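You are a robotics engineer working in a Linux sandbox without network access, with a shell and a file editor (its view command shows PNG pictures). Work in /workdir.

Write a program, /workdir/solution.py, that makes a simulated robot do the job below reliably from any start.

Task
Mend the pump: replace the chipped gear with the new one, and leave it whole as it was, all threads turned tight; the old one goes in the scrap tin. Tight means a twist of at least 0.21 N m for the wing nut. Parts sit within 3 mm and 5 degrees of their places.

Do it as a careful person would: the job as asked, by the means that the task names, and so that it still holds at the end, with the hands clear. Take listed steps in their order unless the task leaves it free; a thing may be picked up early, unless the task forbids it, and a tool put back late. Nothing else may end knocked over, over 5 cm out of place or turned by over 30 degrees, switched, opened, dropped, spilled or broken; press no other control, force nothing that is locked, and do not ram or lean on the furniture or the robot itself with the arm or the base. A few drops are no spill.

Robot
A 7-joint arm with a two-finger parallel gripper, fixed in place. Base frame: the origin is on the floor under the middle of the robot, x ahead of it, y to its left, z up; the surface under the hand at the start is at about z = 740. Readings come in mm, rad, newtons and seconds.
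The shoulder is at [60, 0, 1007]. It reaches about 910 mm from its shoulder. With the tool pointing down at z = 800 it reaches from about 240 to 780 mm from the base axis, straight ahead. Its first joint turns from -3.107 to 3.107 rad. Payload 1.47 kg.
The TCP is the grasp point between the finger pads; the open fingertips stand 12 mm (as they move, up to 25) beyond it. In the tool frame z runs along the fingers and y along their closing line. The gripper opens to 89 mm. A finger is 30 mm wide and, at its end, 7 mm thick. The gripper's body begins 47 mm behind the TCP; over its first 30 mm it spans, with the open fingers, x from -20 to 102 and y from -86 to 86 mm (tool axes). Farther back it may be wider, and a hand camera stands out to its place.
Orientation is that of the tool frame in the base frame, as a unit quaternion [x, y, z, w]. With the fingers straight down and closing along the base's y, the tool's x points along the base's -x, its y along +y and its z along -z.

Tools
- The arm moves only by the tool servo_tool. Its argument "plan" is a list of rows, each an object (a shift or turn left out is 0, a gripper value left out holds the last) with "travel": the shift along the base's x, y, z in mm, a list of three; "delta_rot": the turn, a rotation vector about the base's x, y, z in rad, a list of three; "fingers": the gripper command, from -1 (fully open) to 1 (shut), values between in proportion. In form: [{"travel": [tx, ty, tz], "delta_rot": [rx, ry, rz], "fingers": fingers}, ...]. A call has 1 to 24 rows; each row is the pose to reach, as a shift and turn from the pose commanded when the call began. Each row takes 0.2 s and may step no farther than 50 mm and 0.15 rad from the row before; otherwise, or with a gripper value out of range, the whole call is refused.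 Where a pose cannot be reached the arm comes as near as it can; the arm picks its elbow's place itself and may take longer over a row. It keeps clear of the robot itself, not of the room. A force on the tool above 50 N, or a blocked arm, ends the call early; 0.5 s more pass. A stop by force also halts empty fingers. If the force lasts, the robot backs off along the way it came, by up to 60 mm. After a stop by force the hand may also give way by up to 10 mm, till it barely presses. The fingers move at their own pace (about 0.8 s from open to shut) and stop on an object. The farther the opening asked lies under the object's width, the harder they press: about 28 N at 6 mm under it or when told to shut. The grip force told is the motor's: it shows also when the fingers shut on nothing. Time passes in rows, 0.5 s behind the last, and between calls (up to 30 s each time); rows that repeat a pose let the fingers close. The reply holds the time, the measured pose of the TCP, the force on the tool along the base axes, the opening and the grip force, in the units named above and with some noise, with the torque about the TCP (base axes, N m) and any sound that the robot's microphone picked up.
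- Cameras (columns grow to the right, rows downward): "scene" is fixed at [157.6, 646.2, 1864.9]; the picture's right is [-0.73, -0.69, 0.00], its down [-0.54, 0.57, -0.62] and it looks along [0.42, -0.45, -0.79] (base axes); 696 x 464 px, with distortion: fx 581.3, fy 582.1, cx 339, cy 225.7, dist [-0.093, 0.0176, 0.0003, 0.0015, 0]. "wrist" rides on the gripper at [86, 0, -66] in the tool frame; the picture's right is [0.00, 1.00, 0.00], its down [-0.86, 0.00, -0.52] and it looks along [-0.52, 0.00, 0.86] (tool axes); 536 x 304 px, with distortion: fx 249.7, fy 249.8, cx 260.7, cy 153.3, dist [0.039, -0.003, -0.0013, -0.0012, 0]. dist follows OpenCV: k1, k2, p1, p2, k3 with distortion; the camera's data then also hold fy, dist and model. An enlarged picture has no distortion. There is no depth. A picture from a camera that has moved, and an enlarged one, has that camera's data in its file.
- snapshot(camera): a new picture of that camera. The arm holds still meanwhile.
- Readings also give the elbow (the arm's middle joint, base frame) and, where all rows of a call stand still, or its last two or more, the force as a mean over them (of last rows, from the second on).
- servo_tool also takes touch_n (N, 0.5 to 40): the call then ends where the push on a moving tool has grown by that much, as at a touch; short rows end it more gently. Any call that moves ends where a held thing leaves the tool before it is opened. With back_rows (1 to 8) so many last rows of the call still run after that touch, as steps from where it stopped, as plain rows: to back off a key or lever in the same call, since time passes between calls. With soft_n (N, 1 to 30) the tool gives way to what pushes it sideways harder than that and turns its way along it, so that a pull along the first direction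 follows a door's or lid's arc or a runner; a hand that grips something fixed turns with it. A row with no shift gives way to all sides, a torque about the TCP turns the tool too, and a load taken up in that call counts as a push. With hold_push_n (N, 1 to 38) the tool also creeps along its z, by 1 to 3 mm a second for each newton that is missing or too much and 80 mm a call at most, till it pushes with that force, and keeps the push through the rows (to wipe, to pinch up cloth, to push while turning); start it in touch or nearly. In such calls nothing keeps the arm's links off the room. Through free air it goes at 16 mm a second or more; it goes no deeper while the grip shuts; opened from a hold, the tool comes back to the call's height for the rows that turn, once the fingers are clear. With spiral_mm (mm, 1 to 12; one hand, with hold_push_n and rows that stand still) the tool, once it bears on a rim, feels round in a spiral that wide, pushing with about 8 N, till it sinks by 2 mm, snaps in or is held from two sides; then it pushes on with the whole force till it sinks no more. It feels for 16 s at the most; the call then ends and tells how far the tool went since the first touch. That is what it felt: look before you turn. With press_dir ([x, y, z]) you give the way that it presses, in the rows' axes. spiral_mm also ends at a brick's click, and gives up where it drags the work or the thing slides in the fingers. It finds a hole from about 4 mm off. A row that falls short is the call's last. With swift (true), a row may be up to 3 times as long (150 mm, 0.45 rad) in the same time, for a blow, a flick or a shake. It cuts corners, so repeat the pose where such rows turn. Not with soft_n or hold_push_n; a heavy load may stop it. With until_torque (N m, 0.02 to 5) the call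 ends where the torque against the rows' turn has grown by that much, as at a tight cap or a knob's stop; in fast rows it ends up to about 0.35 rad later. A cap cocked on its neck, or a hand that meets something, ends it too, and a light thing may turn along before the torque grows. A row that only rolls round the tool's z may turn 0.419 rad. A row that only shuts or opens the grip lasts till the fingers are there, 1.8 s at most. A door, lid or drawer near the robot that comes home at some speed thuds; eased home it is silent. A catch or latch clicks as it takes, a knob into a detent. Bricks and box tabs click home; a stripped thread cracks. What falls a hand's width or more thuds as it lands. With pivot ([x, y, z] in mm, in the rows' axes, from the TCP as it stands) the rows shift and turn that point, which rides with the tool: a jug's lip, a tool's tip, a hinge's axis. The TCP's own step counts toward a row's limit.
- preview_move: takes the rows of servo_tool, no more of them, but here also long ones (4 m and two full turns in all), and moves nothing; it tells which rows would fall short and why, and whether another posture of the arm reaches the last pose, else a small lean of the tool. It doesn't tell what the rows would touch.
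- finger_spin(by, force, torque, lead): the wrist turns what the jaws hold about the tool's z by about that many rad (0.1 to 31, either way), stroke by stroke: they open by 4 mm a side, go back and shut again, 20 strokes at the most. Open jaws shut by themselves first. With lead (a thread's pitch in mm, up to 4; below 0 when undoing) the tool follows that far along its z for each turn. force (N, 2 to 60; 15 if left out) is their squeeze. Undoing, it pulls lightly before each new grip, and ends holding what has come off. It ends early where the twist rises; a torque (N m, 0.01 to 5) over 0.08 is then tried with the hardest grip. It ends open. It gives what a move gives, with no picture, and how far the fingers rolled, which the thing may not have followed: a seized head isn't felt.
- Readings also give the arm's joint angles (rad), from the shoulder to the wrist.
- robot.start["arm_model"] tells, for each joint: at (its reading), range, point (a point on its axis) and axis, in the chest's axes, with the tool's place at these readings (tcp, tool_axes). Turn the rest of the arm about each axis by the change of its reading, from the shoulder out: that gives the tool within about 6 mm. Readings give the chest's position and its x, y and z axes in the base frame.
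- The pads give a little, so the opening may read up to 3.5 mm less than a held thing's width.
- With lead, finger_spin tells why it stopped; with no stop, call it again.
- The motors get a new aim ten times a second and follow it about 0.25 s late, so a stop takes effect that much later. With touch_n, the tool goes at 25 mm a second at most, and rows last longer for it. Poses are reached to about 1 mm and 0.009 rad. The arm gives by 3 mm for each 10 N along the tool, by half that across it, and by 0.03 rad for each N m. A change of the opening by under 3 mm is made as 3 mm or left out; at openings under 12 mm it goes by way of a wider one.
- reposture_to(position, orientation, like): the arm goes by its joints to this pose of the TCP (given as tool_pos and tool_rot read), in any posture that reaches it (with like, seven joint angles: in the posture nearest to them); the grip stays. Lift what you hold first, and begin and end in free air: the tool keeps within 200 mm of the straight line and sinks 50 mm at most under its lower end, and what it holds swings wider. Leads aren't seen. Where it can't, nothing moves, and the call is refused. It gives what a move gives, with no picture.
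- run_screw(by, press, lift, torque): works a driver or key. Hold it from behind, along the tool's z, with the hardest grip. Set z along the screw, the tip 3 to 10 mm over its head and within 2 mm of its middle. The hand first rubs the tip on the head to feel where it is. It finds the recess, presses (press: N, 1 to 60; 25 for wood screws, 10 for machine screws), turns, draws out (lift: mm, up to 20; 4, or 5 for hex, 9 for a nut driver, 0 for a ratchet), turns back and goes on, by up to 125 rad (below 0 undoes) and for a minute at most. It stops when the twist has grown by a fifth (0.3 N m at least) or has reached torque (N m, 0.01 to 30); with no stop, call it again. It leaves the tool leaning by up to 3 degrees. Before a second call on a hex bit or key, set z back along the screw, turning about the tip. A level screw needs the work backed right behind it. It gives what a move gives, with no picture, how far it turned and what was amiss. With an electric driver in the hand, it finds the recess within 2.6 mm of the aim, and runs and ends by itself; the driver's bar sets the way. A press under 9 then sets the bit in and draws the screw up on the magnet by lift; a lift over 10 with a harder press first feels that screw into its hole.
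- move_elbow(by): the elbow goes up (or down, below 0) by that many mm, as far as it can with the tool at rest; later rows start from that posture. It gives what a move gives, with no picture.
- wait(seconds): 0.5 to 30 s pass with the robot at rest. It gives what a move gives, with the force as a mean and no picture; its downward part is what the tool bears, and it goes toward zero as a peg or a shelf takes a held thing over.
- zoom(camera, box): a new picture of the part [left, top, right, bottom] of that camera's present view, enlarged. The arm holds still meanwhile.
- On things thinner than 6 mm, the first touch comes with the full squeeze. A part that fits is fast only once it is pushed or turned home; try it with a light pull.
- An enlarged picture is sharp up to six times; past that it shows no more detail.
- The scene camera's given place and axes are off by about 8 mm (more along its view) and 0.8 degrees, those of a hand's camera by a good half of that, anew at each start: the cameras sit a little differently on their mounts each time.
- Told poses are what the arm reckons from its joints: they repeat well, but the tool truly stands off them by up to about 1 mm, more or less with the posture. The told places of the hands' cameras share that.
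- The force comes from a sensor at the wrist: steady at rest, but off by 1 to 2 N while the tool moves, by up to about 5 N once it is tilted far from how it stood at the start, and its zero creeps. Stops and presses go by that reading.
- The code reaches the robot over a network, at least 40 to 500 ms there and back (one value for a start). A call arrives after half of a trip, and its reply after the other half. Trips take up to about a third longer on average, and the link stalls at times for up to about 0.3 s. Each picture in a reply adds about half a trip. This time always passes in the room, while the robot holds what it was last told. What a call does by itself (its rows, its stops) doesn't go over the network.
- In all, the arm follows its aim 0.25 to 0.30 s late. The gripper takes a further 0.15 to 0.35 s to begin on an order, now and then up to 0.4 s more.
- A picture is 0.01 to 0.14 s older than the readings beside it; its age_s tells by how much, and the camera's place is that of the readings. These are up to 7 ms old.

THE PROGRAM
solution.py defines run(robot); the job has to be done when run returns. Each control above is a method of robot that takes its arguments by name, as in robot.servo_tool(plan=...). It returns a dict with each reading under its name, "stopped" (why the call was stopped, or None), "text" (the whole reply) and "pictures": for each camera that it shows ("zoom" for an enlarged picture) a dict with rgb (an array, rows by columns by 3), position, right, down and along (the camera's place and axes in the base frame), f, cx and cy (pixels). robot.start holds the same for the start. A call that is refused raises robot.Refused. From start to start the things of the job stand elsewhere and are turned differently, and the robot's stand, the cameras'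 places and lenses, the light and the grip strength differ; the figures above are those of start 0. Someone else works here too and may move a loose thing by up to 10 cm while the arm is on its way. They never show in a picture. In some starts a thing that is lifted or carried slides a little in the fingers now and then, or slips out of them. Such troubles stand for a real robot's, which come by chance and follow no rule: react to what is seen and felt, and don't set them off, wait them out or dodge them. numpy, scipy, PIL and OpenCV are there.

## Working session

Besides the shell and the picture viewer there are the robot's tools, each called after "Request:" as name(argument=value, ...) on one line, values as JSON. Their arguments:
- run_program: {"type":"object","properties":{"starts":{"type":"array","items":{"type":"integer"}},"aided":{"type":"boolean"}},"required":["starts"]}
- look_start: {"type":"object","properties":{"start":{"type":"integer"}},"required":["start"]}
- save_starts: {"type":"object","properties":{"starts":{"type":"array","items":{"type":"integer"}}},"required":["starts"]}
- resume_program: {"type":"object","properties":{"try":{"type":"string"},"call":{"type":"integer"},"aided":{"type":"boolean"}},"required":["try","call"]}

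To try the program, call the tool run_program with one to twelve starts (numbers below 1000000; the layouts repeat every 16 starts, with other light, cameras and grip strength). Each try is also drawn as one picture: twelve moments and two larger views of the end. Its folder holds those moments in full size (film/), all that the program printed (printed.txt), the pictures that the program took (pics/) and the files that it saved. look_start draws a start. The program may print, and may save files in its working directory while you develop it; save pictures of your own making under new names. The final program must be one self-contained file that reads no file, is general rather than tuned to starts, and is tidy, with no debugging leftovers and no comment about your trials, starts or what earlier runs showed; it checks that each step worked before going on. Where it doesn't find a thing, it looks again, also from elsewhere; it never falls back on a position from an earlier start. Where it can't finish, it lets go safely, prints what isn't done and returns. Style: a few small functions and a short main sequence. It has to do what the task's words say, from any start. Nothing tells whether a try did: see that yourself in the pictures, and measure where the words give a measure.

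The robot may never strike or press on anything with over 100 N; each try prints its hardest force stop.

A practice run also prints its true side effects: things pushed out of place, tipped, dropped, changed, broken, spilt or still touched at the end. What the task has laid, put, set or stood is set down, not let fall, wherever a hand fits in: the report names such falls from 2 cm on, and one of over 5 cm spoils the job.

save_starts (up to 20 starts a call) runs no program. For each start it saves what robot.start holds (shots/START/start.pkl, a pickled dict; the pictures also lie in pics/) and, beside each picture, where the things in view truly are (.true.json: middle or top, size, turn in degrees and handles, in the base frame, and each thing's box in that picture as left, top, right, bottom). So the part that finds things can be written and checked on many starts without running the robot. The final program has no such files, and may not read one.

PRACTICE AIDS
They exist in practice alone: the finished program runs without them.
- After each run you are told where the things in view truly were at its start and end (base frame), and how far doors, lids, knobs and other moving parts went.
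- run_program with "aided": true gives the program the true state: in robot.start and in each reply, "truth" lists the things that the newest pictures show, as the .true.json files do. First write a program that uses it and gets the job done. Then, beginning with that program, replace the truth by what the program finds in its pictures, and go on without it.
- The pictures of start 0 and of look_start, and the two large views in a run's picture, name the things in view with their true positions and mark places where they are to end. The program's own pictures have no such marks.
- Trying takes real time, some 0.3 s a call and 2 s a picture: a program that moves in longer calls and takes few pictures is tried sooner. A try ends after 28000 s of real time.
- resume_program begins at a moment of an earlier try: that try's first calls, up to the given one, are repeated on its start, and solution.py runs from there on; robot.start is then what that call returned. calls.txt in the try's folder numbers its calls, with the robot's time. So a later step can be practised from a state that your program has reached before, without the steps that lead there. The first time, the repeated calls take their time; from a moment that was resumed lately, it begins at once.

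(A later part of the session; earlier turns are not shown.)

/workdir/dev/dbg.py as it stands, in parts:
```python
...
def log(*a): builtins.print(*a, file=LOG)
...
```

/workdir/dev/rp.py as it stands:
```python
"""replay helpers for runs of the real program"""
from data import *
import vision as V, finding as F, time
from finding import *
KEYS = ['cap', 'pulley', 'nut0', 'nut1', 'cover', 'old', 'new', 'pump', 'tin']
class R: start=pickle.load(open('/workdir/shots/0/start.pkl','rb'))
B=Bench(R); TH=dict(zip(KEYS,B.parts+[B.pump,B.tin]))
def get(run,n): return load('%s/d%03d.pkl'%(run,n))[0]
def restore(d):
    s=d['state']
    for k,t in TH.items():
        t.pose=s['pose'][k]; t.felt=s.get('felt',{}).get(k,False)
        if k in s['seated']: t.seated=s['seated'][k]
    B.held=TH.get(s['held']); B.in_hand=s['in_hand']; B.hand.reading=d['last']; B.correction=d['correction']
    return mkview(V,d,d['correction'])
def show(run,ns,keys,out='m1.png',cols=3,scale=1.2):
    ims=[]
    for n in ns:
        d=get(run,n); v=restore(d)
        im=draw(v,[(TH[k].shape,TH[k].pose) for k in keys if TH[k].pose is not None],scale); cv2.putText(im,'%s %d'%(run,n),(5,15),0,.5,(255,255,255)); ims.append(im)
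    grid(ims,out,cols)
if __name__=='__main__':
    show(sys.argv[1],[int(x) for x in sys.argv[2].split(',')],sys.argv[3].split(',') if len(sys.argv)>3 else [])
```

Request:
run_program(starts=[133,134,135,136,137,138,139,140,141,142,143,144])

```text
start 133: the program ran to its end; ended at 1016 s after 466 calls; force stops 0; side effects: none; picture: runs/031_start133/film.png
truly, at the start (base frame, mm): new gear middle [535.0, -93.0, 774.0], turned -109.0 degrees; pump cover middle [585.0, 180.0, 804.0], turned -90.0 degrees; belt pulley middle [585.0, 198.0, 828.0], turned -90.0 degrees; wing nut middle [585.0, 232.0, 813.0], turned -90.0 degrees; wing nut middle [585.0, 128.0, 813.0], turned -90.0 degrees; yellow shaft cap middle [585.0, 198.0, 851.0], turned -90.0 degrees; tin top [690.0, -70.0, 756.0], turned -90.0 degrees
truly, at the end (base frame, mm): pump cover middle [586.0, 182.0, 804.0], turned -90.0 degrees; belt pulley middle [586.0, 199.0, 828.0], turned -90.0 degrees; wing nut middle [586.0, 233.0, 813.0], turned -131.0 degrees; wing nut middle [586.0, 129.0, 813.0], turned 52.0 degrees; yellow shaft cap middle [586.0, 199.0, 851.0], turned -88.0 degrees; chipped gear middle [691.0, -69.0, 778.0], turned -73.0 degrees; tin top [691.0, -69.0, 756.0], turned -90.0 degrees; pump body middle [586.0, 181.0, 784.0], turned -90.0 degrees; pump parts board middle [626.0, 181.0, 751.0], turned -90.0 degrees; gear pump leaflet middle [895.0, 180.0, 873.0], turned -90.0 degrees
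The pump is mended.

start 134: the program ran to its end; ended at 1505 s after 655 calls; force stops 0; side effects: none; picture: runs/031_start134/film.png
truly, at the start (base frame, mm): new gear middle [584.0, -37.0, 774.0], turned 54.0 degrees; pump cover middle [685.0, 230.0, 804.0], turned -90.0 degrees; belt pulley middle [685.0, 248.0, 828.0], turned -90.0 degrees; wing nut middle [685.0, 282.0, 813.0], turned -90.0 degrees; wing nut middle [685.0, 178.0, 813.0], turned -90.0 degrees; yellow shaft cap middle [685.0, 248.0, 851.0], turned -90.0 degrees; tin top [790.0, -20.0, 756.0], turned -90.0 degrees; khaki work shorts middle [478.0, -494.0, 775.0], its own corners (two of the hem, then the upper outer ends) [[465.0, -542.0, 741.0], [586.0, -534.0, 741.0], [595.0, -426.0, 744.0], [447.0, -402.0, 743.0]], the middle of its top edge [551.0, -473.0, 741.0], 17% lying open
truly, at the end (base frame, mm): pump cover middle [686.0, 231.0, 804.0], turned -90.0 degrees; belt pulley middle [686.0, 248.0, 828.0], turned -90.0 degrees; wing nut middle [686.0, 282.0, 813.0], turned 58.0 degrees; wing nut middle [686.0, 178.0, 813.0], turned 51.0 degrees; yellow shaft cap middle [686.0, 248.0, 851.0], turned -89.0 degrees; chipped gear middle [775.0, -19.0, 778.0], turned -72.0 degrees; tin top [791.0, -20.0, 756.0], turned -90.0 degrees; pump body middle [686.0, 230.0, 784.0], turned -90.0 degrees; pump parts board middle [726.0, 230.0, 751.0], turned -90.0 degrees
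Setback: the cover has moved.
Setback: the wing nut slipped out of the fingers.
Setback: something is in the way at the wing nut.
Setback: something is in the way at the wing nut.
Setback: the wing nut slipped out of the fingers.
Setback: the fingers missed the wing nut.
Setback: the wing nut slipped out of the fingers.
Setback: the fingers missed the wing nut.
The pump is mended.

start 135: the program ran to its end; ended at 1002 s after 481 calls; force stops 0; side effects: none; picture: runs/031_start135/film.png
truly, at the start (base frame, mm): new gear middle [547.0, 6.0, 761.0], turned 9.0 degrees; pump cover middle [685.0, 230.0, 804.0], turned -90.0 degrees; belt pulley middle [685.0, 248.0, 828.0], turned -90.0 degrees; wing nut middle [685.0, 282.0, 813.0], turned -90.0 degrees; wing nut middle [685.0, 178.0, 813.0], turned -90.0 degrees; yellow shaft cap middle [685.0, 248.0, 851.0], turned -90.0 degrees; tin top [790.0, -20.0, 756.0], turned -90.0 degrees; pump body middle [685.0, 230.0, 784.0], turned -90.0 degrees; pump parts board middle [725.0, 230.0, 751.0], turned -90.0 degrees
truly, at the end (base frame, mm): pump cover middle [686.0, 231.0, 804.0], turned -90.0 degrees; belt pulley middle [686.0, 249.0, 828.0], turned -92.0 degrees; wing nut middle [686.0, 283.0, 813.0], turned -125.0 degrees; wing nut middle [685.0, 179.0, 813.0], turned -128.0 degrees; yellow shaft cap middle [686.0, 249.0, 851.0], turned -88.0 degrees; chipped gear middle [775.0, -19.0, 778.0], turned -73.0 degrees; tin top [790.0, -19.0, 756.0], turned -90.0 degrees; pump body middle [685.0, 231.0, 784.0], turned -90.0 degrees; pump parts board middle [725.0, 231.0, 751.0], turned -90.0 degrees
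The pump is mended.

start 136: the program ran to its end; ended at 1315 s after 558 calls; force stops 0; side effects: none; picture: runs/031_start136/film.png
truly, at the start (base frame, mm): new gear middle [539.0, 5.0, 774.0], turned 38.0 degrees; pump cover middle [635.0, 280.0, 804.0], turned -90.0 degrees; belt pulley middle [635.0, 298.0, 828.0], turned -90.0 degrees; wing nut middle [635.0, 332.0, 813.0], turned -90.0 degrees; wing nut middle [635.0, 228.0, 813.0], turned -90.0 degrees; yellow shaft cap middle [635.0, 298.0, 851.0], turned -90.0 degrees; tin top [740.0, 30.0, 756.0], turned -90.0 degrees; pump body middle [635.0, 280.0, 784.0], turned -90.0 degrees; pump parts board middle [675.0, 280.0, 751.0], turned -90.0 degrees
truly, at the end (base frame, mm): pump cover middle [634.0, 280.0, 804.0], turned -90.0 degrees; belt pulley middle [634.0, 298.0, 828.0], turned -90.0 degrees; wing nut middle [634.0, 332.0, 813.0], turned -84.0 degrees; wing nut middle [634.0, 228.0, 813.0], turned 56.0 degrees; yellow shaft cap middle [634.0, 298.0, 851.0], turned 115.0 degrees; chipped gear middle [741.0, 30.0, 778.0], turned -73.0 degrees; tin top [740.0, 30.0, 756.0], turned -90.0 degrees; pump body middle [634.0, 280.0, 784.0], turned -90.0 degrees; pump parts board middle [675.0, 280.0, 751.0], turned -90.0 degrees
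Setback: the shaft cap slipped out of the fingers.
Setback: the shaft cap has moved.
Setback: the wing nut slipped out of the fingers.
Setback: the wing nut slipped out of the fingers.
The pump is mended.

start 137: the program ran to its end; ended at 974 s after 466 calls; force stops 0; side effects: none; picture: runs/031_start137/film.png
truly, at the start (base frame, mm): new gear middle [511.0, -129.0, 774.0], turned -90.0 degrees; pump cover middle [585.0, 130.0, 804.0], turned -90.0 degrees; belt pulley middle [585.0, 148.0, 828.0], turned -90.0 degrees; wing nut middle [585.0, 182.0, 813.0], turned -90.0 degrees; wing nut middle [585.0, 78.0, 813.0], turned -90.0 degrees; yellow shaft cap middle [585.0, 148.0, 851.0], turned -90.0 degrees; tin top [690.0, -120.0, 756.0], turned -90.0 degrees; pump body middle [585.0, 130.0, 784.0], turned -90.0 degrees; pump parts board middle [625.0, 130.0, 751.0], turned -90.0 degrees; scrap tin middle [690.0, -120.0, 767.0], turned -90.0 degrees
truly, at the end (base frame, mm): pump cover middle [585.0, 130.0, 804.0], turned -90.0 degrees; belt pulley middle [585.0, 148.0, 828.0], turned -90.0 degrees; wing nut middle [584.0, 182.0, 813.0], turned -125.0 degrees; wing nut middle [584.0, 78.0, 813.0], turned 55.0 degrees; yellow shaft cap middle [585.0, 147.0, 851.0], turned -91.0 degrees; chipped gear middle [690.0, -121.0, 778.0], turned -73.0 degrees; tin top [690.0, -120.0, 756.0], turned -90.0 degrees; pump body middle [584.0, 130.0, 784.0], turned -90.0 degrees; pump parts board middle [625.0, 130.0, 751.0], turned -90.0 degrees; gear pump leaflet middle [895.0, 130.0, 873.0], turned -90.0 degrees
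The pump is mended.

start 138: the program ran to its end; ended at 1146 s after 485 calls; force stops 0; side effects: none; picture: runs/031_start138/film.png
truly, at the start (base frame, mm): new gear middle [550.0, -71.0, 774.0], turned -21.0 degrees; pump cover middle [585.0, 180.0, 804.0], turned -90.0 degrees; belt pulley middle [585.0, 198.0, 828.0], turned -90.0 degrees; wing nut middle [585.0, 232.0, 813.0], turned -90.0 degrees; wing nut middle [585.0, 128.0, 813.0], turned -90.0 degrees; yellow shaft cap middle [585.0, 198.0, 851.0], turned -90.0 degrees; tin top [690.0, -70.0, 756.0], turned -90.0 degrees; pump body middle [585.0, 180.0, 784.0], turned -90.0 degrees; pump parts board middle [625.0, 180.0, 751.0], turned -90.0 degrees; scrap tin middle [690.0, -70.0, 767.0], turned -90.0 degrees
truly, at the end (base frame, mm): pump cover middle [585.0, 180.0, 804.0], turned -90.0 degrees; belt pulley middle [585.0, 198.0, 828.0], turned -90.0 degrees; wing nut middle [584.0, 232.0, 813.0], turned -124.0 degrees; wing nut middle [585.0, 128.0, 813.0], turned 52.0 degrees; yellow shaft cap middle [584.0, 198.0, 851.0], turned -88.0 degrees; chipped gear middle [690.0, -70.0, 778.0], turned -73.0 degrees; tin top [690.0, -70.0, 756.0], turned -90.0 degrees; pump body middle [584.0, 180.0, 784.0], turned -90.0 degrees; pump parts board middle [625.0, 180.0, 751.0], turned -90.0 degrees; gear pump leaflet middle [895.0, 180.0, 873.0], turned -90.0 degrees
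Setback: the cover has moved.
The pump is mended.

start 139: the program ran to its end; ended at 1217 s after 531 calls; force stops 0; side effects: none; picture: runs/031_start139/film.png
truly, at the start (base frame, mm): new gear middle [516.0, 150.0, 774.0], turned -112.0 degrees; pump cover middle [585.0, 280.0, 804.0], turned -90.0 degrees; belt pulley middle [585.0, 298.0, 828.0], turned -90.0 degrees; wing nut middle [585.0, 332.0, 813.0], turned -90.0 degrees; wing nut middle [585.0, 228.0, 813.0], turned -90.0 degrees; yellow shaft cap middle [585.0, 298.0, 851.0], turned -90.0 degrees; tin top [575.0, -1.0, 756.0], turned -1.0 degrees
truly, at the end (base frame, mm): pump cover middle [584.0, 281.0, 804.0], turned -90.0 degrees; belt pulley middle [584.0, 299.0, 828.0], turned -86.0 degrees; wing nut middle [584.0, 333.0, 813.0], turned 17.0 degrees; wing nut middle [584.0, 229.0, 813.0], turned 52.0 degrees; yellow shaft cap middle [584.0, 299.0, 851.0], turned -86.0 degrees; chipped gear middle [575.0, 1.0, 778.0], turned -76.0 degrees; tin top [575.0, 0.0, 756.0], turned -1.0 degrees; pump body middle [584.0, 281.0, 784.0], turned -90.0 degrees; pump parts board middle [625.0, 281.0, 751.0], turned -90.0 degrees; gear pump leaflet middle [898.0, 274.0, 873.0], turned -89.0 degrees
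Setback: the pulley slipped out of the fingers.
Setback: the cover slipped out of the fingers.
Setback: the wing nut slipped out of the fingers.
The pump is mended.

start 140: the program ran to its end; ended at 1028 s after 485 calls; force stops 0; side effects: none; picture: runs/031_start140/film.png
truly, at the start (base frame, mm): new gear middle [590.0, 76.0, 774.0], turned -158.0 degrees; pump cover middle [635.0, 330.0, 804.0], turned -90.0 degrees; belt pulley middle [635.0, 348.0, 828.0], turned -90.0 degrees; wing nut middle [635.0, 382.0, 813.0], turned -90.0 degrees; wing nut middle [635.0, 278.0, 813.0], turned -90.0 degrees; yellow shaft cap middle [635.0, 348.0, 851.0], turned -90.0 degrees; tin top [740.0, 80.0, 756.0], turned -90.0 degrees
truly, at the end (base frame, mm): pump cover middle [635.0, 331.0, 804.0], turned -90.0 degrees; belt pulley middle [636.0, 349.0, 828.0], turned -92.0 degrees; wing nut middle [635.0, 383.0, 813.0], turned -126.0 degrees; wing nut middle [635.0, 279.0, 813.0], turned 54.0 degrees; yellow shaft cap middle [636.0, 349.0, 851.0], turned -89.0 degrees; chipped gear middle [741.0, 82.0, 778.0], turned -72.0 degrees; tin top [741.0, 81.0, 756.0], turned -90.0 degrees; pump body middle [635.0, 331.0, 784.0], turned -90.0 degrees; pump parts board middle [676.0, 331.0, 751.0], turned -90.0 degrees
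Setback: the cover has moved.
The pump is mended.

start 141: the program ran to its end; ended at 1496 s after 651 calls; force stops 0; side effects: none; picture: runs/031_start141/film.png
truly, at the start (base frame, mm): new gear middle [658.0, -43.0, 774.0], turned -100.0 degrees; pump cover middle [735.0, 130.0, 804.0], turned -90.0 degrees; belt pulley middle [735.0, 148.0, 828.0], turned -90.0 degrees; wing nut middle [735.0, 182.0, 813.0], turned -90.0 degrees; wing nut middle [735.0, 78.0, 813.0], turned -90.0 degrees; yellow shaft cap middle [735.0, 148.0, 851.0], turned -90.0 degrees; tin top [840.0, -120.0, 756.0], turned -90.0 degrees; pump body middle [735.0, 130.0, 784.0], turned -90.0 degrees; pump parts board middle [775.0, 130.0, 751.0], turned -90.0 degrees
truly, at the end (base frame, mm): drive gear middle [735.0, 148.0, 809.0], turned -89.0 degrees; pump cover middle [735.0, 130.0, 804.0], turned -90.0 degrees; belt pulley middle [538.0, 12.0, 754.0], turned -90.0 degrees; wing nut middle [612.0, 193.0, 748.0], turned 94.0 degrees; yellow shaft cap middle [557.0, 132.0, 748.0], turned -90.0 degrees; chipped gear middle [836.0, -116.0, 777.0], turned -13.0 degrees; tin top [840.0, -120.0, 756.0], turned -90.0 degrees; pump body middle [734.0, 130.0, 784.0], turned -90.0 degrees; pump parts board middle [775.0, 130.0, 751.0], turned -90.0 degrees; scrap tin middle [840.0, -120.0, 767.0], turned -90.0 degrees
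Setback: the cover slipped out of the fingers.
Setback: the cover slipped out of the fingers.
Setback: the wing nut slipped out of the fingers.
Setback: something is in the way at the wing nut.
Setback: the fingers missed the wing nut.
Setback: something is in the way at the wing nut.
Setback: something is in the way at the wing nut.
Setback: the wing nut slipped out of the fingers.
Setback: something is in the way at the wing nut.
Setback: something is in the way at the wing nut.
Setback: something is in the way at the wing nut.
Setback: something is in the way at the wing nut.
Setback: something is in the way at the wing nut.
Setback: something is in the way at the wing nut.
Setback: something is in the way at the wing nut.
Setback: something is in the way at the wing nut.
Setback: something is in the way at the wing nut.
Setback: something is in the way at the wing nut.
Not done: fit the wing nut, fit the pulley, fit the shaft cap.

start 142: the program ran to its end; ended at 1041 s after 465 calls; force stops 0; side effects: none; picture: runs/031_start142/film.png
truly, at the start (base frame, mm): new gear middle [452.0, -38.0, 761.0], turned 100.0 degrees; pump cover middle [585.0, 130.0, 804.0], turned -90.0 degrees; belt pulley middle [585.0, 148.0, 828.0], turned -90.0 degrees; wing nut middle [585.0, 182.0, 813.0], turned -90.0 degrees; wing nut middle [585.0, 78.0, 813.0], turned -90.0 degrees; yellow shaft cap middle [585.0, 148.0, 851.0], turned -90.0 degrees; tin top [690.0, -120.0, 756.0], turned -90.0 degrees; pump body middle [585.0, 130.0, 784.0], turned -90.0 degrees; pump parts board middle [625.0, 130.0, 751.0], turned -90.0 degrees; scrap tin middle [690.0, -120.0, 767.0], turned -90.0 degrees
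truly, at the end (base frame, mm): pump cover middle [585.0, 130.0, 804.0], turned -90.0 degrees; belt pulley middle [585.0, 148.0, 828.0], turned -90.0 degrees; wing nut middle [585.0, 182.0, 813.0], turned -123.0 degrees; wing nut middle [585.0, 78.0, 813.0], turned 53.0 degrees; yellow shaft cap middle [585.0, 148.0, 851.0], turned -88.0 degrees; chipped gear middle [690.0, -119.0, 778.0], turned -72.0 degrees; tin top [690.0, -120.0, 756.0], turned -90.0 degrees; pump body middle [585.0, 130.0, 784.0], turned -90.0 degrees; pump parts board middle [625.0, 130.0, 751.0], turned -90.0 degrees; gear pump leaflet middle [895.0, 130.0, 873.0], turned -90.0 degrees
The pump is mended.

start 143: the program ran to its end; ended at 1157 s after 480 calls; force stops 0; side effects: none; picture: runs/031_start143/film.png
truly, at the start (base frame, mm): new gear middle [531.0, 35.0, 773.0], turned -4.0 degrees; pump cover middle [585.0, 280.0, 804.0], turned -90.0 degrees; belt pulley middle [585.0, 298.0, 828.0], turned -90.0 degrees; wing nut middle [585.0, 332.0, 813.0], turned -90.0 degrees; wing nut middle [585.0, 228.0, 813.0], turned -90.0 degrees; yellow shaft cap middle [585.0, 298.0, 851.0], turned -90.0 degrees; tin top [690.0, 30.0, 756.0], turned -90.0 degrees; pump body middle [585.0, 280.0, 784.0], turned -90.0 degrees; pump parts board middle [625.0, 280.0, 751.0], turned -90.0 degrees; scrap tin middle [690.0, 30.0, 767.0], turned -90.0 degrees
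truly, at the end (base frame, mm): pump cover middle [584.0, 280.0, 804.0], turned -91.0 degrees; belt pulley middle [584.0, 297.0, 828.0], turned -94.0 degrees; wing nut middle [585.0, 331.0, 813.0], turned 58.0 degrees; wing nut middle [582.0, 227.0, 813.0], turned 45.0 degrees; yellow shaft cap middle [584.0, 297.0, 851.0], turned -92.0 degrees; chipped gear middle [690.0, 29.0, 778.0], turned -71.0 degrees; tin top [690.0, 30.0, 756.0], turned -90.0 degrees; pump body middle [583.0, 279.0, 784.0], turned -91.0 degrees; pump parts board middle [625.0, 280.0, 751.0], turned -90.0 degrees; gear pump leaflet middle [895.0, 280.0, 873.0], turned -90.0 degrees
Setback: the pulley has moved.
The pump is mended.

start 144: the program ran to its end; ended at 949 s after 459 calls; force stops 0; side effects: none; picture: runs/031_start144/film.png
truly, at the start (base frame, mm): new gear middle [545.0, -81.0, 774.0], turned -129.0 degrees; pump cover middle [585.0, 180.0, 804.0], turned -90.0 degrees; belt pulley middle [585.0, 198.0, 828.0], turned -90.0 degrees; wing nut middle [585.0, 232.0, 813.0], turned -90.0 degrees; wing nut middle [585.0, 128.0, 813.0], turned -90.0 degrees; yellow shaft cap middle [585.0, 198.0, 851.0], turned -90.0 degrees; tin top [690.0, -70.0, 756.0], turned -90.0 degrees; pump body middle [585.0, 180.0, 784.0], turned -90.0 degrees
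truly, at the end (base frame, mm): pump cover middle [585.0, 181.0, 804.0], turned -90.0 degrees; belt pulley middle [585.0, 199.0, 828.0], turned -90.0 degrees; wing nut middle [585.0, 232.0, 813.0], turned -125.0 degrees; wing nut middle [585.0, 128.0, 813.0], turned 51.0 degrees; yellow shaft cap middle [585.0, 199.0, 851.0], turned -90.0 degrees; chipped gear middle [691.0, -69.0, 778.0], turned -72.0 degrees; tin top [690.0, -70.0, 756.0], turned -90.0 degrees; pump body middle [585.0, 180.0, 784.0], turned -90.0 degrees; pump parts board middle [625.0, 180.0, 751.0], turned -90.0 degrees; gear pump leaflet middle [893.0, 167.0, 873.0], turned -90.0 degrees
The pump is mended.
```

```bash
cd /workdir; cat > dev/tq.sh <<'EOF'
#!/bin/sh
# final twists of the nuts
for d in /workdir/runs/$1_start*; do echo -n "${d##*start}: "; awk '/===== put_on wing nut/,/===== put_on pulley/' $d/log.txt | grep -E "^#" | grep -v zoom | grep -B1 -E "gf: 0" | grep -E "gf: 2" | grep -o -E "T: \[[^]]*\]" | awk '{v=$NF; sub(/]/,"",v); if (v+0>0.15) printf "%s ", v}'; echo; done
EOF
chmod +x dev/tq.sh; dev/tq.sh 030 | tr '\n' ' '; echo; dev/tq.sh 031 | tr '\n' ' '; echo; grep -n -E "!!|=====" runs/031_start141/log.txt | cut -c1-100 | tail -24
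```

```text
118: 0.31 0.38  122: 0.33 0.36  123: 0.37 0.32  124: 0.35 0.31  125: 0.32 0.35  126: 0.41 0.4  127: 0.35 0.41  128: 0.45 0.32  129: 0.33 0.35  130: 0.35 0.31  131: 0.42 0.35  132: 0.34 0.34  
133: 0.38 0.46  134: 0.39 0.34  135: 0.36 0.39  136: 0.43 0.33  137: 0.31 0.32  138: 0.38 0.35  139: 0.36 0.37  140: 0.41 0.4  141: 0.31  142: 0.35 0.35  143: 0.4 0.42  144: 0.34 0.34  
319:===== scrap chipped gear
359:===== put_on new gear
406:===== put_on cover
428:!! Setback: the cover slipped out of the fingers.
477:===== put_on wing nut
559:===== put_on wing nut
578:!! Setback: the wing nut slipped out of the fingers.
634:!! Setback: something is in the way at the wing nut.
658:!! Setback: the fingers missed the wing nut.
681:!! Setback: something is in the way at the wing nut.
704:!! Setback: something is in the way at the wing nut.
756:!! Setback: the wing nut slipped out of the fingers.
824:!! Setback: something is in the way at the wing nut.
848:!! Setback: something is in the way at the wing nut.
875:!! Setback: something is in the way at the wing nut.
899:!! Setback: something is in the way at the wing nut.
923:!! Setback: something is in the way at the wing nut.
949:!! Setback: something is in the way at the wing nut.
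973:!! Setback: something is in the way at the wing nut.
997:!! Setback: something is in the way at the wing nut.
1022:!! Setback: something is in the way at the wing nut.
1048:!! Setback: something is in the way at the wing nut.
1049:===== free_hand
1052:!! Not done: fit the wing nut, fit the pulley, fit the shaft cap.
```

```bash
cd /workdir; n=$(grep -n "wing nut slipped" runs/031_start141/log.txt | head -1 | cut -d: -f1); sed -n "$((n-6)),\$p" runs/031_start141/log.txt | grep -v -E "RECOG 0.[012]|REFINE1 0.[012]|pump at" | cut -c1-190 | sed 's/ j .*//; s/T: \[[^]]*\]; //' | head -190
```

```text
    REFINE2f 0.64 wing nut at [577.8 262.2 749.3] yaw 89.4 tilt 0.0
#392   920.9; p: [578.1, 262.7, 800.5]; F: [0.0, 0.2, -0.5]; gap: 19.8; gf: 0.1 yaw -90 lean 0
#393  {'touch_n': 5} 922.9; p: [577.8, 262.6, 776.4]; F: [-0.1, 0.1, -0.5]; gap: 19.8; gf: 0.0 yaw -90 lean 0
#394   924.8; p: [577.8, 262.7, 776.5]; F: [-0.1, -0.2, -0.5]; gap: 3.0; gf: 25.2 yaw -90 lean 0
#395  {'touch_n': 12} 926.0; p: [577.7, 262.5, 785.3]; F: [-0.1, 0.1, -0.9]; gap: 3.0; gf: 25.4 yaw -90 lean 0
#396   927.3; p: [577.6, 262.3, 810.3]; F: [0.0, -0.5, -0.6]; gap: 0.0; gf: 23.1; stopped in row 1: the held thing left the tool; the commanded pose is now the measur
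!! Setback: the wing nut slipped out of the fingers.
#397   929.4; p: [577.0, 262.7, 849.3]; F: [-0.2, 0.2, -1.1]; gap: 16.0; gf: 0.0 yaw -90 lean 0
#398   934.6; p: [508.5, 250.4, 1008.0]; F: [0.0, 0.2, -0.5]; gap: 88.9; gf: 0.0 yaw 10 lean 0
#399 zoom d088
#400 zoom d089
    RECOG 0.60 wing nut [545. 264. 748.] [(0.6, 115), (0.48, 110), (0.48, 109), (0.27, 168)] 0.9s wing nut at [552.7 262.5 749.1] yaw -86.2 tilt 115.4
#401   941.2; p: [552.7, 262.6, 898.6]; F: [0.0, 0.1, -0.5]; gap: 88.9; gf: 0.1 yaw -142 lean 0
#402 zoom d090
    REFINE1 0.53 wing nut at [555.  263.3 747.9] yaw -84.5 tilt 119.2
    RECOG 0.54 wing nut [553. 262. 743.] [(0.54, 119), (0.53, 119), (0.3, 41), (0.27, 85)] 0.9s wing nut at [555.2 263.4 748.2] yaw -84.8 tilt 119.3
#403   946.1; p: [734.1, 130.2, 906.9]; F: [0.2, 0.4, -1.0]; gap: 88.9; gf: 0.2 yaw -52 lean 0
#404 zoom d091
#405   950.0; p: [554.9, 263.4, 897.6]; F: [-0.2, -0.1, -0.8]; gap: 88.9; gf: 0.0 yaw -142 lean 0
#406 zoom d092
    REFINE1 0.53 wing nut at [555.3 263.1 748.2] yaw -84.6 tilt 119.2
    RECOG 0.54 wing nut [555. 263. 742.] [(0.54, 119), (0.32, 39), (0.26, 85), (0.24, 6)] 0.8s wing nut at [555.3 263.1 748.2] yaw -84.8 tilt 119.2
    GRIP proper w 29.2 tip [-0. -1. 20.] line [-1.  0.  0.] lean 0 0.0s
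#407   957.8; p: [545.3, 262.5, 838.8]; F: [0.1, 0.2, -0.9]; gap: 45.6; gf: 0.0 yaw 4 lean 0
#408   958.8; p: [545.9, 262.7, 804.2]; F: [-0.1, 0.0, -0.7]; gap: 45.6; gf: 0.0 yaw 4 lean 0
#409 zoom d093
    REFINE2 0.49 wing nut at [554.4 263.3 746.5] yaw -88.8 tilt 119.0
    RECOG 0.57 wing nut [555. 263. 742.] [(0.57, 121), (0.57, 121), (0.37, 175), (0.28, 87)] 0.8s wing nut at [555.1 263.3 745.6] yaw -88.2 tilt 121.0
#410   961.2; p: [545.0, 262.9, 792.1]; F: [0.0, -0.1, -0.8]; gap: 45.6; gf: 0.1 yaw 4 lean 0
#411  {'touch_n': 5} 963.4; p: [545.2, 262.6, 765.5]; F: [-0.2, -0.2, -0.8]; gap: 45.6; gf: 0.0 yaw 4 lean 0
#412   965.1; p: [545.3, 262.6, 765.8]; F: [-0.1, -0.2, -0.9]; gap: 30.0; gf: 27.9 yaw 4 lean 0
#413  {'touch_n': 12} 966.3; p: [545.3, 262.4, 773.5]; F: [-0.1, -0.2, -1.4]; gap: 30.0; gf: 27.9 yaw 4 lean 0
#414   967.4; p: [544.3, 261.8, 798.4]; F: [-0.2, -0.3, -1.2]; gap: 30.0; gf: 28.6 yaw 4 lean 0
#415 zoom d094
    INHAND [-18.1   0.5  14.6] pitch 119.0 wing nut at [554.5 263.  779.5] yaw -88.2 tilt 119.2
    SPOT [587. 262. 748.] 0.0s
#416   973.6; p: [577.8, 263.2, 891.9]; F: [-0.1, 0.2, -0.8]; gap: 30.0; gf: 27.7 yaw -163 lean 0
#417   977.1; p: [587.0, 263.0, 823.0]; F: [-0.1, 0.1, -1.0]; gap: 30.0; gf: 27.9 yaw -210 lean 33
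#418   978.3; p: [585.9, 263.5, 795.9]; F: [-0.2, -0.3, -1.0]; gap: 30.0; gf: 27.5 yaw -210 lean 33
#419  {'touch_n': 3} 981.3; p: [586.2, 263.5, 769.8]; F: [-0.1, 0.3, -0.6]; gap: 30.0; gf: 28.3; stopped in row 11: touch; online yaw -210 lean 33
#420   983.3; p: [568.1, 272.7, 799.8]; F: [-0.1, 0.0, -0.8]; gap: 45.6; gf: 0.1 yaw -210 lean 33
#421   989.1; p: [586.6, 261.9, 898.5]; F: [0.3, 0.1, -1.1]; gap: 88.5; gf: 0.0 yaw -142 lean 0
#422 zoom d095
    REFINE1 0.37 wing nut at [586.7 258.2 744. ] yaw 62.0 tilt 87.6
    RECOG 0.61 wing nut [587. 262. 741.] [(0.61, 90), (0.61, 90), (0.39, 102), (0.28, 95)] 0.6s wing nut at [587.3 258.9 745.4] yaw 77.6 tilt 90.2
    GRIP proper w 28.5 tip [-2. -6. 19.] line [-1.   0.3  0. ] lean 0 0.0s
#423   994.5; p: [596.0, 253.6, 833.0]; F: [0.1, -0.1, -0.8]; gap: 44.5; gf: 0.0 yaw -211 lean 0
#424   995.6; p: [596.1, 253.9, 798.4]; F: [-0.2, 0.1, -1.1]; gap: 44.5; gf: 0.2 yaw -211 lean 0
#425 zoom d096
    REFINE2 0.59 wing nut at [587.7 259.4 747.1] yaw 78.8 tilt 90.1
    RECOG 0.68 wing nut [587. 259. 739.] [(0.68, 90), (0.68, 90), (0.38, 175), (0.34, 178)] 0.7s wing nut at [586.6 260.1 745.6] yaw 78.8 tilt 90.3
#426   998.0; p: [595.9, 254.0, 790.6]; F: [-0.2, 0.0, -0.9]; gap: 44.5; gf: 0.0 yaw -211 lean 0
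#427  {'touch_n': 5} 999.9; p: [597.5, 255.0, 776.2]; F: [-0.5, -0.5, 0.1]; gap: 44.5; gf: 0.0; stopped in row 6: touch; online yaw -211 lean 0
#428   1001.3; p: [598.1, 256.3, 775.3]; F: [-0.8, 0.2, 3.0]; gap: 44.8; gf: 0.1 yaw -210 lean 1
    OFF 3.4 [1.8 2.  2.1]
#429   1002.5; p: [597.6, 255.4, 792.8]; F: [0.0, -0.1, -0.6]; gap: 44.5; gf: 0.0 yaw -211 lean 0
    OFF 1.7 [ 1.3  1.1 -0.4]
    BUMP []
!! Setback: something is in the way at the wing nut.
#430   1004.5; p: [596.5, 254.5, 832.3]; F: [-0.2, -0.3, -1.1]; gap: 60.4; gf: 0.0 yaw -211 lean 0
#431   1009.2; p: [735.3, 130.4, 906.5]; F: [-0.2, 0.3, -0.8]; gap: 88.9; gf: 0.0 yaw -309 lean 0
#432 zoom d097
#433   1015.1; p: [636.2, 217.5, 899.9]; F: [-0.3, -0.1, -1.1]; gap: 88.9; gf: 0.1 yaw -486 lean 0
#434   1018.4; p: [588.1, 260.3, 896.5]; F: [0.0, 0.1, -1.0]; gap: 88.9; gf: 0.0 yaw -39 lean 0
#435 zoom d098
    REFINE1 0.58 wing nut at [588.7 259.  744.9] yaw 75.9 tilt 89.6
    RECOG 0.58 wing nut [588. 259. 741.] [(0.58, 89), (0.34, 87), (0.25, 117), (0.24, 47)] 0.8s wing nut at [588.7 259.  744.9] yaw 76.1 tilt 89.6
    GRIP proper w 28.5 tip [-1. -2. 16.] line [-1.   0.3  0. ] lean 14 0.0s
#436   1025.5; p: [574.7, 267.6, 891.5]; F: [0.1, 0.0, -0.9]; gap: 88.9; gf: 0.0 yaw -211 lean 14
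#437   1028.1; p: [574.8, 267.7, 833.6]; F: [0.0, -0.1, -0.7]; gap: 44.1; gf: 0.0 yaw -211 lean 14
#438   1029.2; p: [581.9, 263.1, 799.1]; F: [0.2, -0.2, -0.9]; gap: 44.1; gf: 0.0 yaw -211 lean 14
#439 zoom d099
    REFINE2 0.56 wing nut at [587.6 259.5 747.5] yaw 77.8 tilt 90.2
    RECOG 0.64 wing nut [589. 259. 738.] [(0.64, 90), (0.63, 90), (0.4, 90), (0.31, 114)] 0.7s wing nut at [586.9 260.  745.5] yaw 77.8 tilt 90.3
#440   1031.6; p: [583.0, 262.7, 792.8]; F: [0.3, 0.1, -0.8]; gap: 44.1; gf: 0.1 yaw -211 lean 14
#441  {'touch_n': 5} 1033.6; p: [587.8, 259.2, 769.3]; F: [-0.2, 0.4, -0.6]; gap: 44.1; gf: 0.0 yaw -211 lean 14
#442   1035.2; p: [589.4, 258.7, 773.5]; F: [-1.1, -1.5, 5.6]; gap: 16.3; gf: 27.8 yaw -211 lean 15
    OFF 4.3 [ 1.4 -0.6  4. ]
!! Setback: the fingers missed the wing nut.
#443   1037.8; p: [579.7, 264.1, 808.2]; F: [-0.3, 0.0, -0.8]; gap: 32.7; gf: 0.0 yaw -211 lean 14
#444   1042.1; p: [734.3, 129.9, 906.8]; F: [-0.1, -0.2, -0.7]; gap: 88.5; gf: 0.0 yaw -180 lean 0
#445 zoom d100
#446   1046.0; p: [587.6, 259.0, 897.2]; F: [0.0, -0.3, -0.5]; gap: 88.5; gf: 0.0 yaw -270 lean 0
#447 zoom d101
    RECOG 0.53 wing nut [588. 260. 741.] [(0.53, 117), (0.52, 117), (0.47, 102), (0.41, 102)] 0.8s wing nut at [595.2 254.9 746. ] yaw 32.3 tilt 117.4
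    GRIP proper w 29.2 tip [-0. -1. 20.] line [-1.  0.  0.] lean 0 0.0s
#448   1050.5; p: [599.9, 247.0, 835.4]; F: [0.0, -0.1, -0.7]; gap: 45.6; gf: 0.1 yaw -240 lean 0
#449   1051.8; p: [599.5, 246.5, 799.5]; F: [-0.3, 0.2, -1.4]; gap: 45.6; gf: 0.0 yaw -240 lean 0
    OFF 1.7 [-0.5 -0.2 -1.6]
#450 zoom d102
    REFINE2 0.53 wing nut at [595.2 254.6 746.7] yaw 30.8 tilt 117.4
    RECOG 0.62 wing nut [595. 255. 740.] [(0.62, 119), (0.34, 173), (0.33, 100), (0.31, 94)] 0.9s wing nut at [594.7 255.5 745.3] yaw 30.1 tilt 119.7
#451   1054.2; p: [600.2, 246.8, 791.4]; F: [0.1, 0.0, -0.7]; gap: 45.6; gf: 0.1 yaw -240 lean 0
#452  {'touch_n': 5} 1056.3; p: [600.2, 246.4, 775.8]; F: [-0.6, 0.1, 0.6]; gap: 45.6; gf: 0.1; stopped in row 6: touch; online yaw -240 lean 1
#453   1057.7; p: [601.3, 246.9, 775.3]; F: [-0.4, 0.3, 3.2]; gap: 45.6; gf: 0.2 yaw -240 lean 1
    OFF 2.9 [1.4 0.6 2.5]
#454   1058.9; p: [600.0, 246.2, 791.7]; F: [0.3, 0.0, -0.9]; gap: 45.6; gf: 0.0 yaw -240 lean 0
    BUMP []
!! Setback: something is in the way at the wing nut.
#455   1060.9; p: [599.3, 246.3, 832.1]; F: [0.0, 0.3, -1.0]; gap: 61.6; gf: 0.1 yaw -240 lean 0
#456   1066.7; p: [699.1, 161.3, 903.4]; F: [0.1, 0.2, -0.6]; gap: 61.6; gf: 0.1 yaw -69 lean 0
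#457   1070.0; p: [734.6, 129.6, 907.3]; F: [0.4, 0.1, -0.5]; gap: 88.5; gf: 0.0 yaw -6 lean 0
#458 zoom d103
#459   1073.8; p: [594.8, 254.9, 895.9]; F: [0.4, -0.2, -0.7]; gap: 88.5; gf: 0.0 yaw -91 lean 0
#460 zoom d104
    REFINE1 0.57 wing nut at [595.8 255.8 747.7] yaw 27.9 tilt 119.0
    RECOG 0.57 wing nut [595. 255. 741.] [(0.57, 118), (0.3, 37), (0.24, 86), (0.18, 174)] 0.8s wing nut at [595.8 255.8 747.7] yaw 27.8 tilt 119.0
    GRIP proper w 29.2 tip [ 0. -2. 16.] line [-1. -0. -0.] lean 0 0.3s
#461   1081.8; p: [598.8, 251.3, 837.6]; F: [0.3, 0.2, -1.0]; gap: 45.2; gf: 0.0 yaw -241 lean 0
#462   1083.0; p: [598.1, 250.3, 801.8]; F: [0.9, -0.1, -0.9]; gap: 45.2; gf: 0.1 yaw -241 lean 0
#463 zoom d105
    REFINE2 0.57 wing nut at [595.4 255.2 746.7] yaw 27.5 tilt 119.2
    RECOG 0.63 wing nut [596. 256. 742.] [(0.63, 120), (0.32, 172), (0.32, 96), (0.3, 97)] 0.7s wing nut at [595.  255.9 745.7] yaw 30.2 tilt 120.6
#464   1085.4; p: [598.2, 249.9, 791.3]; F: [0.2, 0.2, -0.5]; gap: 45.2; gf: 0.1 yaw -241 lean 0
#465  {'touch_n': 5} 1087.6; p: [599.3, 250.8, 775.5]; F: [-0.1, -0.2, 0.4]; gap: 45.2; gf: 0.0; stopped in row 7: touch; online yaw -241 lean 1
#466   1089.0; p: [600.6, 251.3, 775.0]; F: [-0.2, 0.1, 3.6]; gap: 45.6; gf: 0.1 yaw -241 lean 1
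    OFF 3.7 [2.5 0.9 2.5]
#467   1090.1; p: [599.0, 250.5, 792.2]; F: [0.2, -0.1, -0.9]; gap: 45.2; gf: 0.1 yaw -241 lean 1
    BUMP [array([  5., -23.,  42.])]
!! Setback: something is in the way at the wing nut.
#468   1092.9; p: [599.5, 250.7, 831.4]; F: [0.4, -0.2, -0.8]; gap: 61.2; gf: 0.1 yaw -241 lean 1
    OFF 1.8 [ 1.4  0.3 -1.1]
#469   1099.4; p: [724.4, 139.8, 905.7]; F: [0.0, 0.1, -1.0]; gap: 61.2; gf: 0.0 yaw -68 lean 1
    OFF 1.6 [ 1.6 -0.1 -0.4]
#470   1101.4; p: [735.2, 129.8, 907.1]; F: [0.3, 0.0, -0.8]; gap: 88.9; gf: 0.1 yaw -52 lean 1
#471 zoom d106
#472   1105.3; p: [596.3, 255.4, 896.4]; F: [-0.2, -0.3, -0.8]; gap: 88.9; gf: 0.0 yaw -142 lean 1
#473 zoom d107
    REFINE1 0.59 wing nut at [594.9 254.4 743.8] yaw 27.0 tilt 118.3
    RECOG 0.58 wing nut [595. 255. 740.] [(0.58, 118), (0.26, 89), (0.24, 174), (0.24, 50)] 0.8s wing nut at [594.9 254.4 743.8] yaw 27.3 tilt 118.3
    GRIP rough w 26.1 tip [-1. -5. 13.] line [ 0.7 -0.3 -0.6] lean 0 0.4s
#474   1112.8; p: [594.7, 252.4, 833.7]; F: [0.1, -0.1, -0.9]; gap: 41.4; gf: 0.1 yaw -15 lean 1
#475   1114.6; p: [596.0, 252.6, 799.6]; F: [0.3, -0.1, -0.7]; gap: 41.4; gf: 0.1 yaw -15 lean 1
    OFF 1.7 [1.6 0.4 0.4]
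#476 zoom d108
    REFINE2 0.56 wing nut at [595.7 255.4 746.1] yaw 30.5 tilt 119.4
    RECOG 0.67 wing nut [595. 254. 738.] [(0.67, 120), (0.67, 119), (0.27, 46), (0.2, 177)] 0.7s wing nut at [595.8 255.3 746.1] yaw 34.5 tilt 120.0
#477   1117.1; p: [595.9, 253.1, 791.6]; F: [0.3, -0.4, -1.1]; gap: 41.4; gf: 0.1 yaw -15 lean 1
#478  {'touch_n': 5} 1120.2; p: [595.3, 253.9, 765.0]; F: [0.3, -0.2, -1.1]; gap: 41.4; gf: 0.2 yaw -15 lean 1
#479   1122.3; p: [595.5, 253.2, 765.8]; F: [0.7, -0.5, -0.2]; gap: 25.8; gf: 28.4 yaw -15 lean 1
#480  {'touch_n': 12} 1123.6; p: [595.0, 252.9, 773.0]; F: [0.3, -0.2, -1.3]; gap: 25.8; gf: 28.0 yaw -15 lean 1
#481   1124.6; p: [595.1, 252.9, 798.2]; F: [0.7, -0.3, -0.9]; gap: 25.8; gf: 27.9 yaw -15 lean 1
#482 zoom d109
    INHAND [ 5.6  8.4 14.5] pitch -128.3 wing nut at [595.9 255.5 779.2] yaw 31.5 tilt 119.0
    SPOT [527. 242. 748.] 0.0s
#483   1130.4; p: [527.6, 245.4, 821.2]; F: [0.5, -0.5, -0.3]; gap: 25.8; gf: 28.3 yaw -150 lean 2
    OFF 2.1 [0.9 0.7 1.7]
#484   1131.4; p: [526.7, 244.3, 792.5]; F: [0.6, -0.1, -1.0]; gap: 25.8; gf: 27.3 yaw -150 lean 2
#485  {'touch_n': 3} 1134.4; p: [525.9, 244.1, 766.6]; F: [0.6, -0.3, -0.1]; gap: 25.8; gf: 27.7; stopped in row 11: touch; online yaw -150 lean 2
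#486   1136.6; p: [528.0, 245.3, 802.5]; F: [0.3, -0.2, -0.8]; gap: 41.4; gf: 0.0 yaw -150 lean 2
#487   1139.6; p: [526.3, 241.0, 897.3]; F: [0.6, -0.3, -1.2]; gap: 88.9; gf: 0.0 yaw -142 lean 1
#488 zoom d110
    REFINE1 0.58 wing nut at [526.  242.3 744.8] yaw -106.8 tilt 118.8
    RECOG 0.58 wing nut [527. 241. 742.] [(0.58, 118), (0.37, 46), (0.37, 44), (0.22, 85)] 0.5s wing nut at [526.  242.3 744.8] yaw -106.9 tilt 118.9
    GRIP proper w 29.2 tip [ 0.  0. 20.] line [-1.  0.  0.] lean 0 0.0s
#489   1146.5; p: [516.1, 245.4, 834.5]; F: [0.3, -0.3, -1.0]; gap: 44.8; gf: 0.0 yaw -17 lean 1
#490   1147.7; p: [517.0, 245.6, 799.2]; F: [0.4, -0.2, -0.9]; gap: 44.8; gf: 0.0 yaw -17 lean 1
#491 zoom d111
    REFINE2 0.57 wing nut at [526.4 242.6 745.9] yaw -106.9 tilt 119.2
    RECOG 0.58 wing nut [526. 242. 739.] [(0.58, 120), (0.32, 173), (0.31, 93), (0.3, 173)] 0.8s wing nut at [526.8 242.5 745.5] yaw -105.8 tilt 120.9
#492   1150.1; p: [517.3, 245.2, 791.3]; F: [0.0, -0.2, -0.8]; gap: 44.8; gf: 0.0 yaw -17 lean 1
#493  {'touch_n': 5} 1152.3; p: [517.6, 245.1, 766.2]; F: [0.4, -0.2, -0.7]; gap: 44.8; gf: 0.0 yaw -17 lean 1
#494   1154.5; p: [517.6, 245.2, 766.4]; F: [0.0, -0.1, -0.4]; gap: 30.0; gf: 28.1 yaw -17 lean 1
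#495  {'touch_n': 12} 1155.7; p: [517.4, 245.0, 774.3]; F: [0.6, -0.4, -1.2]; gap: 30.0; gf: 28.2 yaw -17 lean 1
#496   1156.8; p: [516.7, 245.0, 798.4]; F: [-0.2, -0.9, -1.4]; gap: 30.0; gf: 28.0 yaw -17 lean 1
#497 zoom d112
    INHAND [-17.3   0.8  14.6] pitch 116.7 wing nut at [525.8 242.8 779.8] yaw -106.9 tilt 116.9
    SPOT [527. 242. 748.] 0.0s
#498   1162.7; p: [525.8, 241.6, 891.4]; F: [0.7, -0.3, -0.6]; gap: 0.0; gf: 21.0; heard: thud; stopped in row 22: the held thing left the tool; the commanded pose is 
!! Setback: the wing nut slipped out of the fingers.
#499   1165.0; p: [517.0, 236.3, 930.0]; F: [0.0, -0.6, -0.8]; gap: 16.0; gf: 0.1 yaw -150 lean 14
#500   1171.4; p: [457.1, 229.5, 1008.3]; F: [0.2, -0.5, -0.9]; gap: 88.5; gf: 0.0 yaw 10 lean 0
#501 zoom d113
#502 zoom d114
#503 zoom d115
    RECOG 0.44 wing nut [593. 192. 748.] [(0.44, 80), (0.25, 82), (0.21, 117), (0.21, 5)] 0.9s wing nut at [609.3 193.3 750.7] yaw 76.3 tilt 80.8
#504 zoom d116
#505 zoom d117
#506 zoom d118
#507 zoom d119
#508 zoom d120
#509 zoom d121
#510 zoom d122
#511 zoom d123
#512 zoom d124
#513 zoom d125
#514 zoom d126
#515 zoom d127
#516 zoom d128
#517 zoom d129
```

```bash
cd /workdir; sed -n "800,1048p" runs/031_start141/log.txt | grep -E "GRIP|BUMP|touch_n|REFINE2|OFF|!!" | cut -c1-170 | sed 's/ j .*//; s/T: \[[^]]*\]; //' | head -80; grep -n "zoom" runs/031_start141/log.txt | awk -F: '$1>800' | head -8 | tr '\n' ' '; cd dev; export PYTHONDONTWRITEBYTECODE=1; n=$(sed -n "800,824p" ../runs/031_start141/log.txt | grep -o "d[0-9][0-9][0-9]" | tail -2 | tr -d d | tr '\n' ',' | sed 's/,$//'); python rp.py 031_start141 95,96,105,$n,113 nut0
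```

```text
    GRIP proper w 28.5 tip [ 4. -6. 19.] line [-0.9 -0.5 -0. ] lean 14 0.1s
    REFINE2 0.56 wing nut at [611.5 193.2 749. ] yaw 69.6 tilt 77.9
#533  {'touch_n': 5} 1230.3; p: [614.9, 193.7, 776.8]; F: [-0.1, -0.6, 0.4]; gap: 44.1; gf: 0.1; stopped in row 5: touch; online yaw -169 lean 14 j
    OFF 2.8 [-0.4  0.   2.8]
    BUMP [array([-18.,  33.,  42.])]
!! Setback: something is in the way at the wing nut.
    GRIP proper w 28.5 tip [ 1. -2. 19.] line [-0.9 -0.5 -0. ] lean 14 0.4s
    REFINE2 0.55 wing nut at [611.1 193.  748. ] yaw 69.0 tilt 79.1
#545  {'touch_n': 5} 1255.2; p: [612.7, 193.3, 776.4]; F: [-0.2, -0.7, 0.6]; gap: 44.5; gf: 0.0; stopped in row 6: touch; online yaw -170 lean 14
    OFF 2.9 [-1.7 -0.1  2.3]
    OFF 1.6 [-1.2 -0.1 -1. ]
    BUMP [array([-4., 37., 41.])]
!! Setback: something is in the way at the wing nut.
    OFF 1.8 [-1.3 -0.6 -1. ]
    OFF 1.6 [-1.1 -0.2 -1.1]
    GRIP rough w 19.1 tip [ 3. -7.  7.] line [ 0.  -0.2  1. ] lean 0 0.3s
    REFINE2 0.53 wing nut at [611.4 192.9 748.1] yaw 72.3 tilt 80.5
#558  {'touch_n': 5} 1281.4; p: [611.1, 192.7, 776.7]; F: [-0.6, -1.1, 1.0]; gap: 34.6; gf: 0.0; stopped in row 6: touch; online yaw -85 lean 0
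    OFF 3.6 [ 1.4 -0.2  3.3]
    BUMP []
!! Setback: something is in the way at the wing nut.
    GRIP rough w 19.3 tip [ 3. -6.  7.] line [-0.   0.2 -1. ] lean 0 0.3s
    REFINE2 0.53 wing nut at [611.6 193.  748.8] yaw 69.9 tilt 78.7
#570  {'touch_n': 5} 1306.7; p: [611.9, 193.2, 777.0]; F: [-0.5, -0.9, 1.5]; gap: 35.3; gf: 0.0; stopped in row 6: touch; online yaw -266 lean 0 j
    OFF 3.0 [1.2 0.2 2.8]
    BUMP []
!! Setback: something is in the way at the wing nut.
    GRIP rough w 24.3 tip [ 3. -6.  8.] line [ 0.4  0.5 -0.8] lean 0 0.5s
    REFINE2 0.62 wing nut at [611.3 193.3 748.6] yaw 69.6 tilt 77.8
#584  {'touch_n': 5} 1341.9; p: [612.6, 192.7, 776.9]; F: [0.2, -0.5, -0.7]; gap: 40.3; gf: 0.0; stopped in row 6: touch; online yaw -296 lean 0
    OFF 3.0 [ 1.4 -0.8  2.6]
    BUMP [array([ 24., -19.,  42.])]
!! Setback: something is in the way at the wing nut.
    GRIP rough w 18.4 tip [11.  3.  9.] line [-0.  -0.2  1. ] lean 17 0.5s
    OFF 1.9 [-0.3  0.5 -1.8]
    REFINE2 0.52 wing nut at [611.6 193.  747.9] yaw 71.1 tilt 80.6
#597  {'touch_n': 5} 1375.2; p: [610.2, 193.1, 780.4]; F: [-0.7, -1.5, 0.8]; gap: 33.8; gf: 0.2; stopped in row 5: touch; online yaw -87 lean 17
    OFF 2.6 [ 0.9 -0.8  2.4]
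    OFF 1.6 [-0.9 -0.2 -1.2]
    BUMP []
!! Setback: something is in the way at the wing nut.
    GRIP rough w 26.3 tip [ 5. -6.  9.] line [0.6 0.2 0.8] lean 0 0.6s
    REFINE2 0.51 wing nut at [611.8 193.  748.4] yaw 72.6 tilt 80.2
#609  {'touch_n': 5} 1400.8; p: [613.6, 194.9, 776.2]; F: [-0.2, -1.4, 1.0]; gap: 42.2; gf: 0.1; stopped in row 6: touch; online yaw -40 lean 0
    OFF 3.0 [1.  0.8 2.8]
    BUMP []
!! Setback: something is in the way at the wing nut.
    GRIP rough w 19.3 tip [ 0. -2.  8.] line [-0.   0.2 -1. ] lean 17 0.8s
    REFINE2 0.54 wing nut at [611.3 193.3 749.1] yaw 68.9 tilt 78.8
#621  {'touch_n': 5} 1427.6; p: [610.8, 204.0, 780.4]; F: [0.0, -0.5, -0.3]; gap: 35.3; gf: 0.0; stopped in row 6: touch; online yaw -266 lean 17 
    OFF 3.2 [2.  1.7 1.9]
    BUMP [array([-12., -33.,  43.])]
!! Setback: something is in the way at the wing nut.
    OFF 1.8 [ 0.2  0.9 -1.6]
    GRIP rough w 24.3 tip [ 3. -6.  8.] line [-0.4 -0.5  0.8] lean 0 0.9s
    OFF 1.7 [ 1.6 -0.3 -0.4]
    REFINE2 0.56 wing nut at [611.7 192.8 748.6] yaw 70.6 tilt 78.4
#634  {'touch_n': 5} 1460.0; p: [613.5, 192.0, 776.8]; F: [-0.4, 0.3, 0.3]; gap: 39.9; gf: 0.0; stopped in row 6: touch; online yaw -116 lean 1
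    OFF 3.5 [ 1.9 -1.1  2.7]
    BUMP [array([ 7., 20., 42.])]
!! Setback: something is in the way at the wing nut.
    OFF 1.6 [-0.1 -0.7 -1.4]
    GRIP rough w 25.9 tip [ 8. -2. -1.] line [0.8 0.4 0.4] lean 0 1.0s
    REFINE2 0.55 wing nut at [611.5 193.4 748.5] yaw 70.3 tilt 80.1
#647  {'touch_n': 5} 1490.5; p: [602.2, 198.3, 776.3]; F: [-0.8, -0.3, 0.4]; gap: 42.6; gf: 0.5; stopped in row 6: touch; online yaw -11 lean 1
    OFF 3.0 [0.1 1.  2.8]
    BUMP []
!! Setback: something is in the way at the wing nut.
804:#525 zoom d134 809:#528 zoom d135 815:#531 zoom d136 827:#538 zoom d137 831:#540 zoom d138 837:#543 zoom d139 854:#551 zoom d140 858:#553 zoom d141 
```

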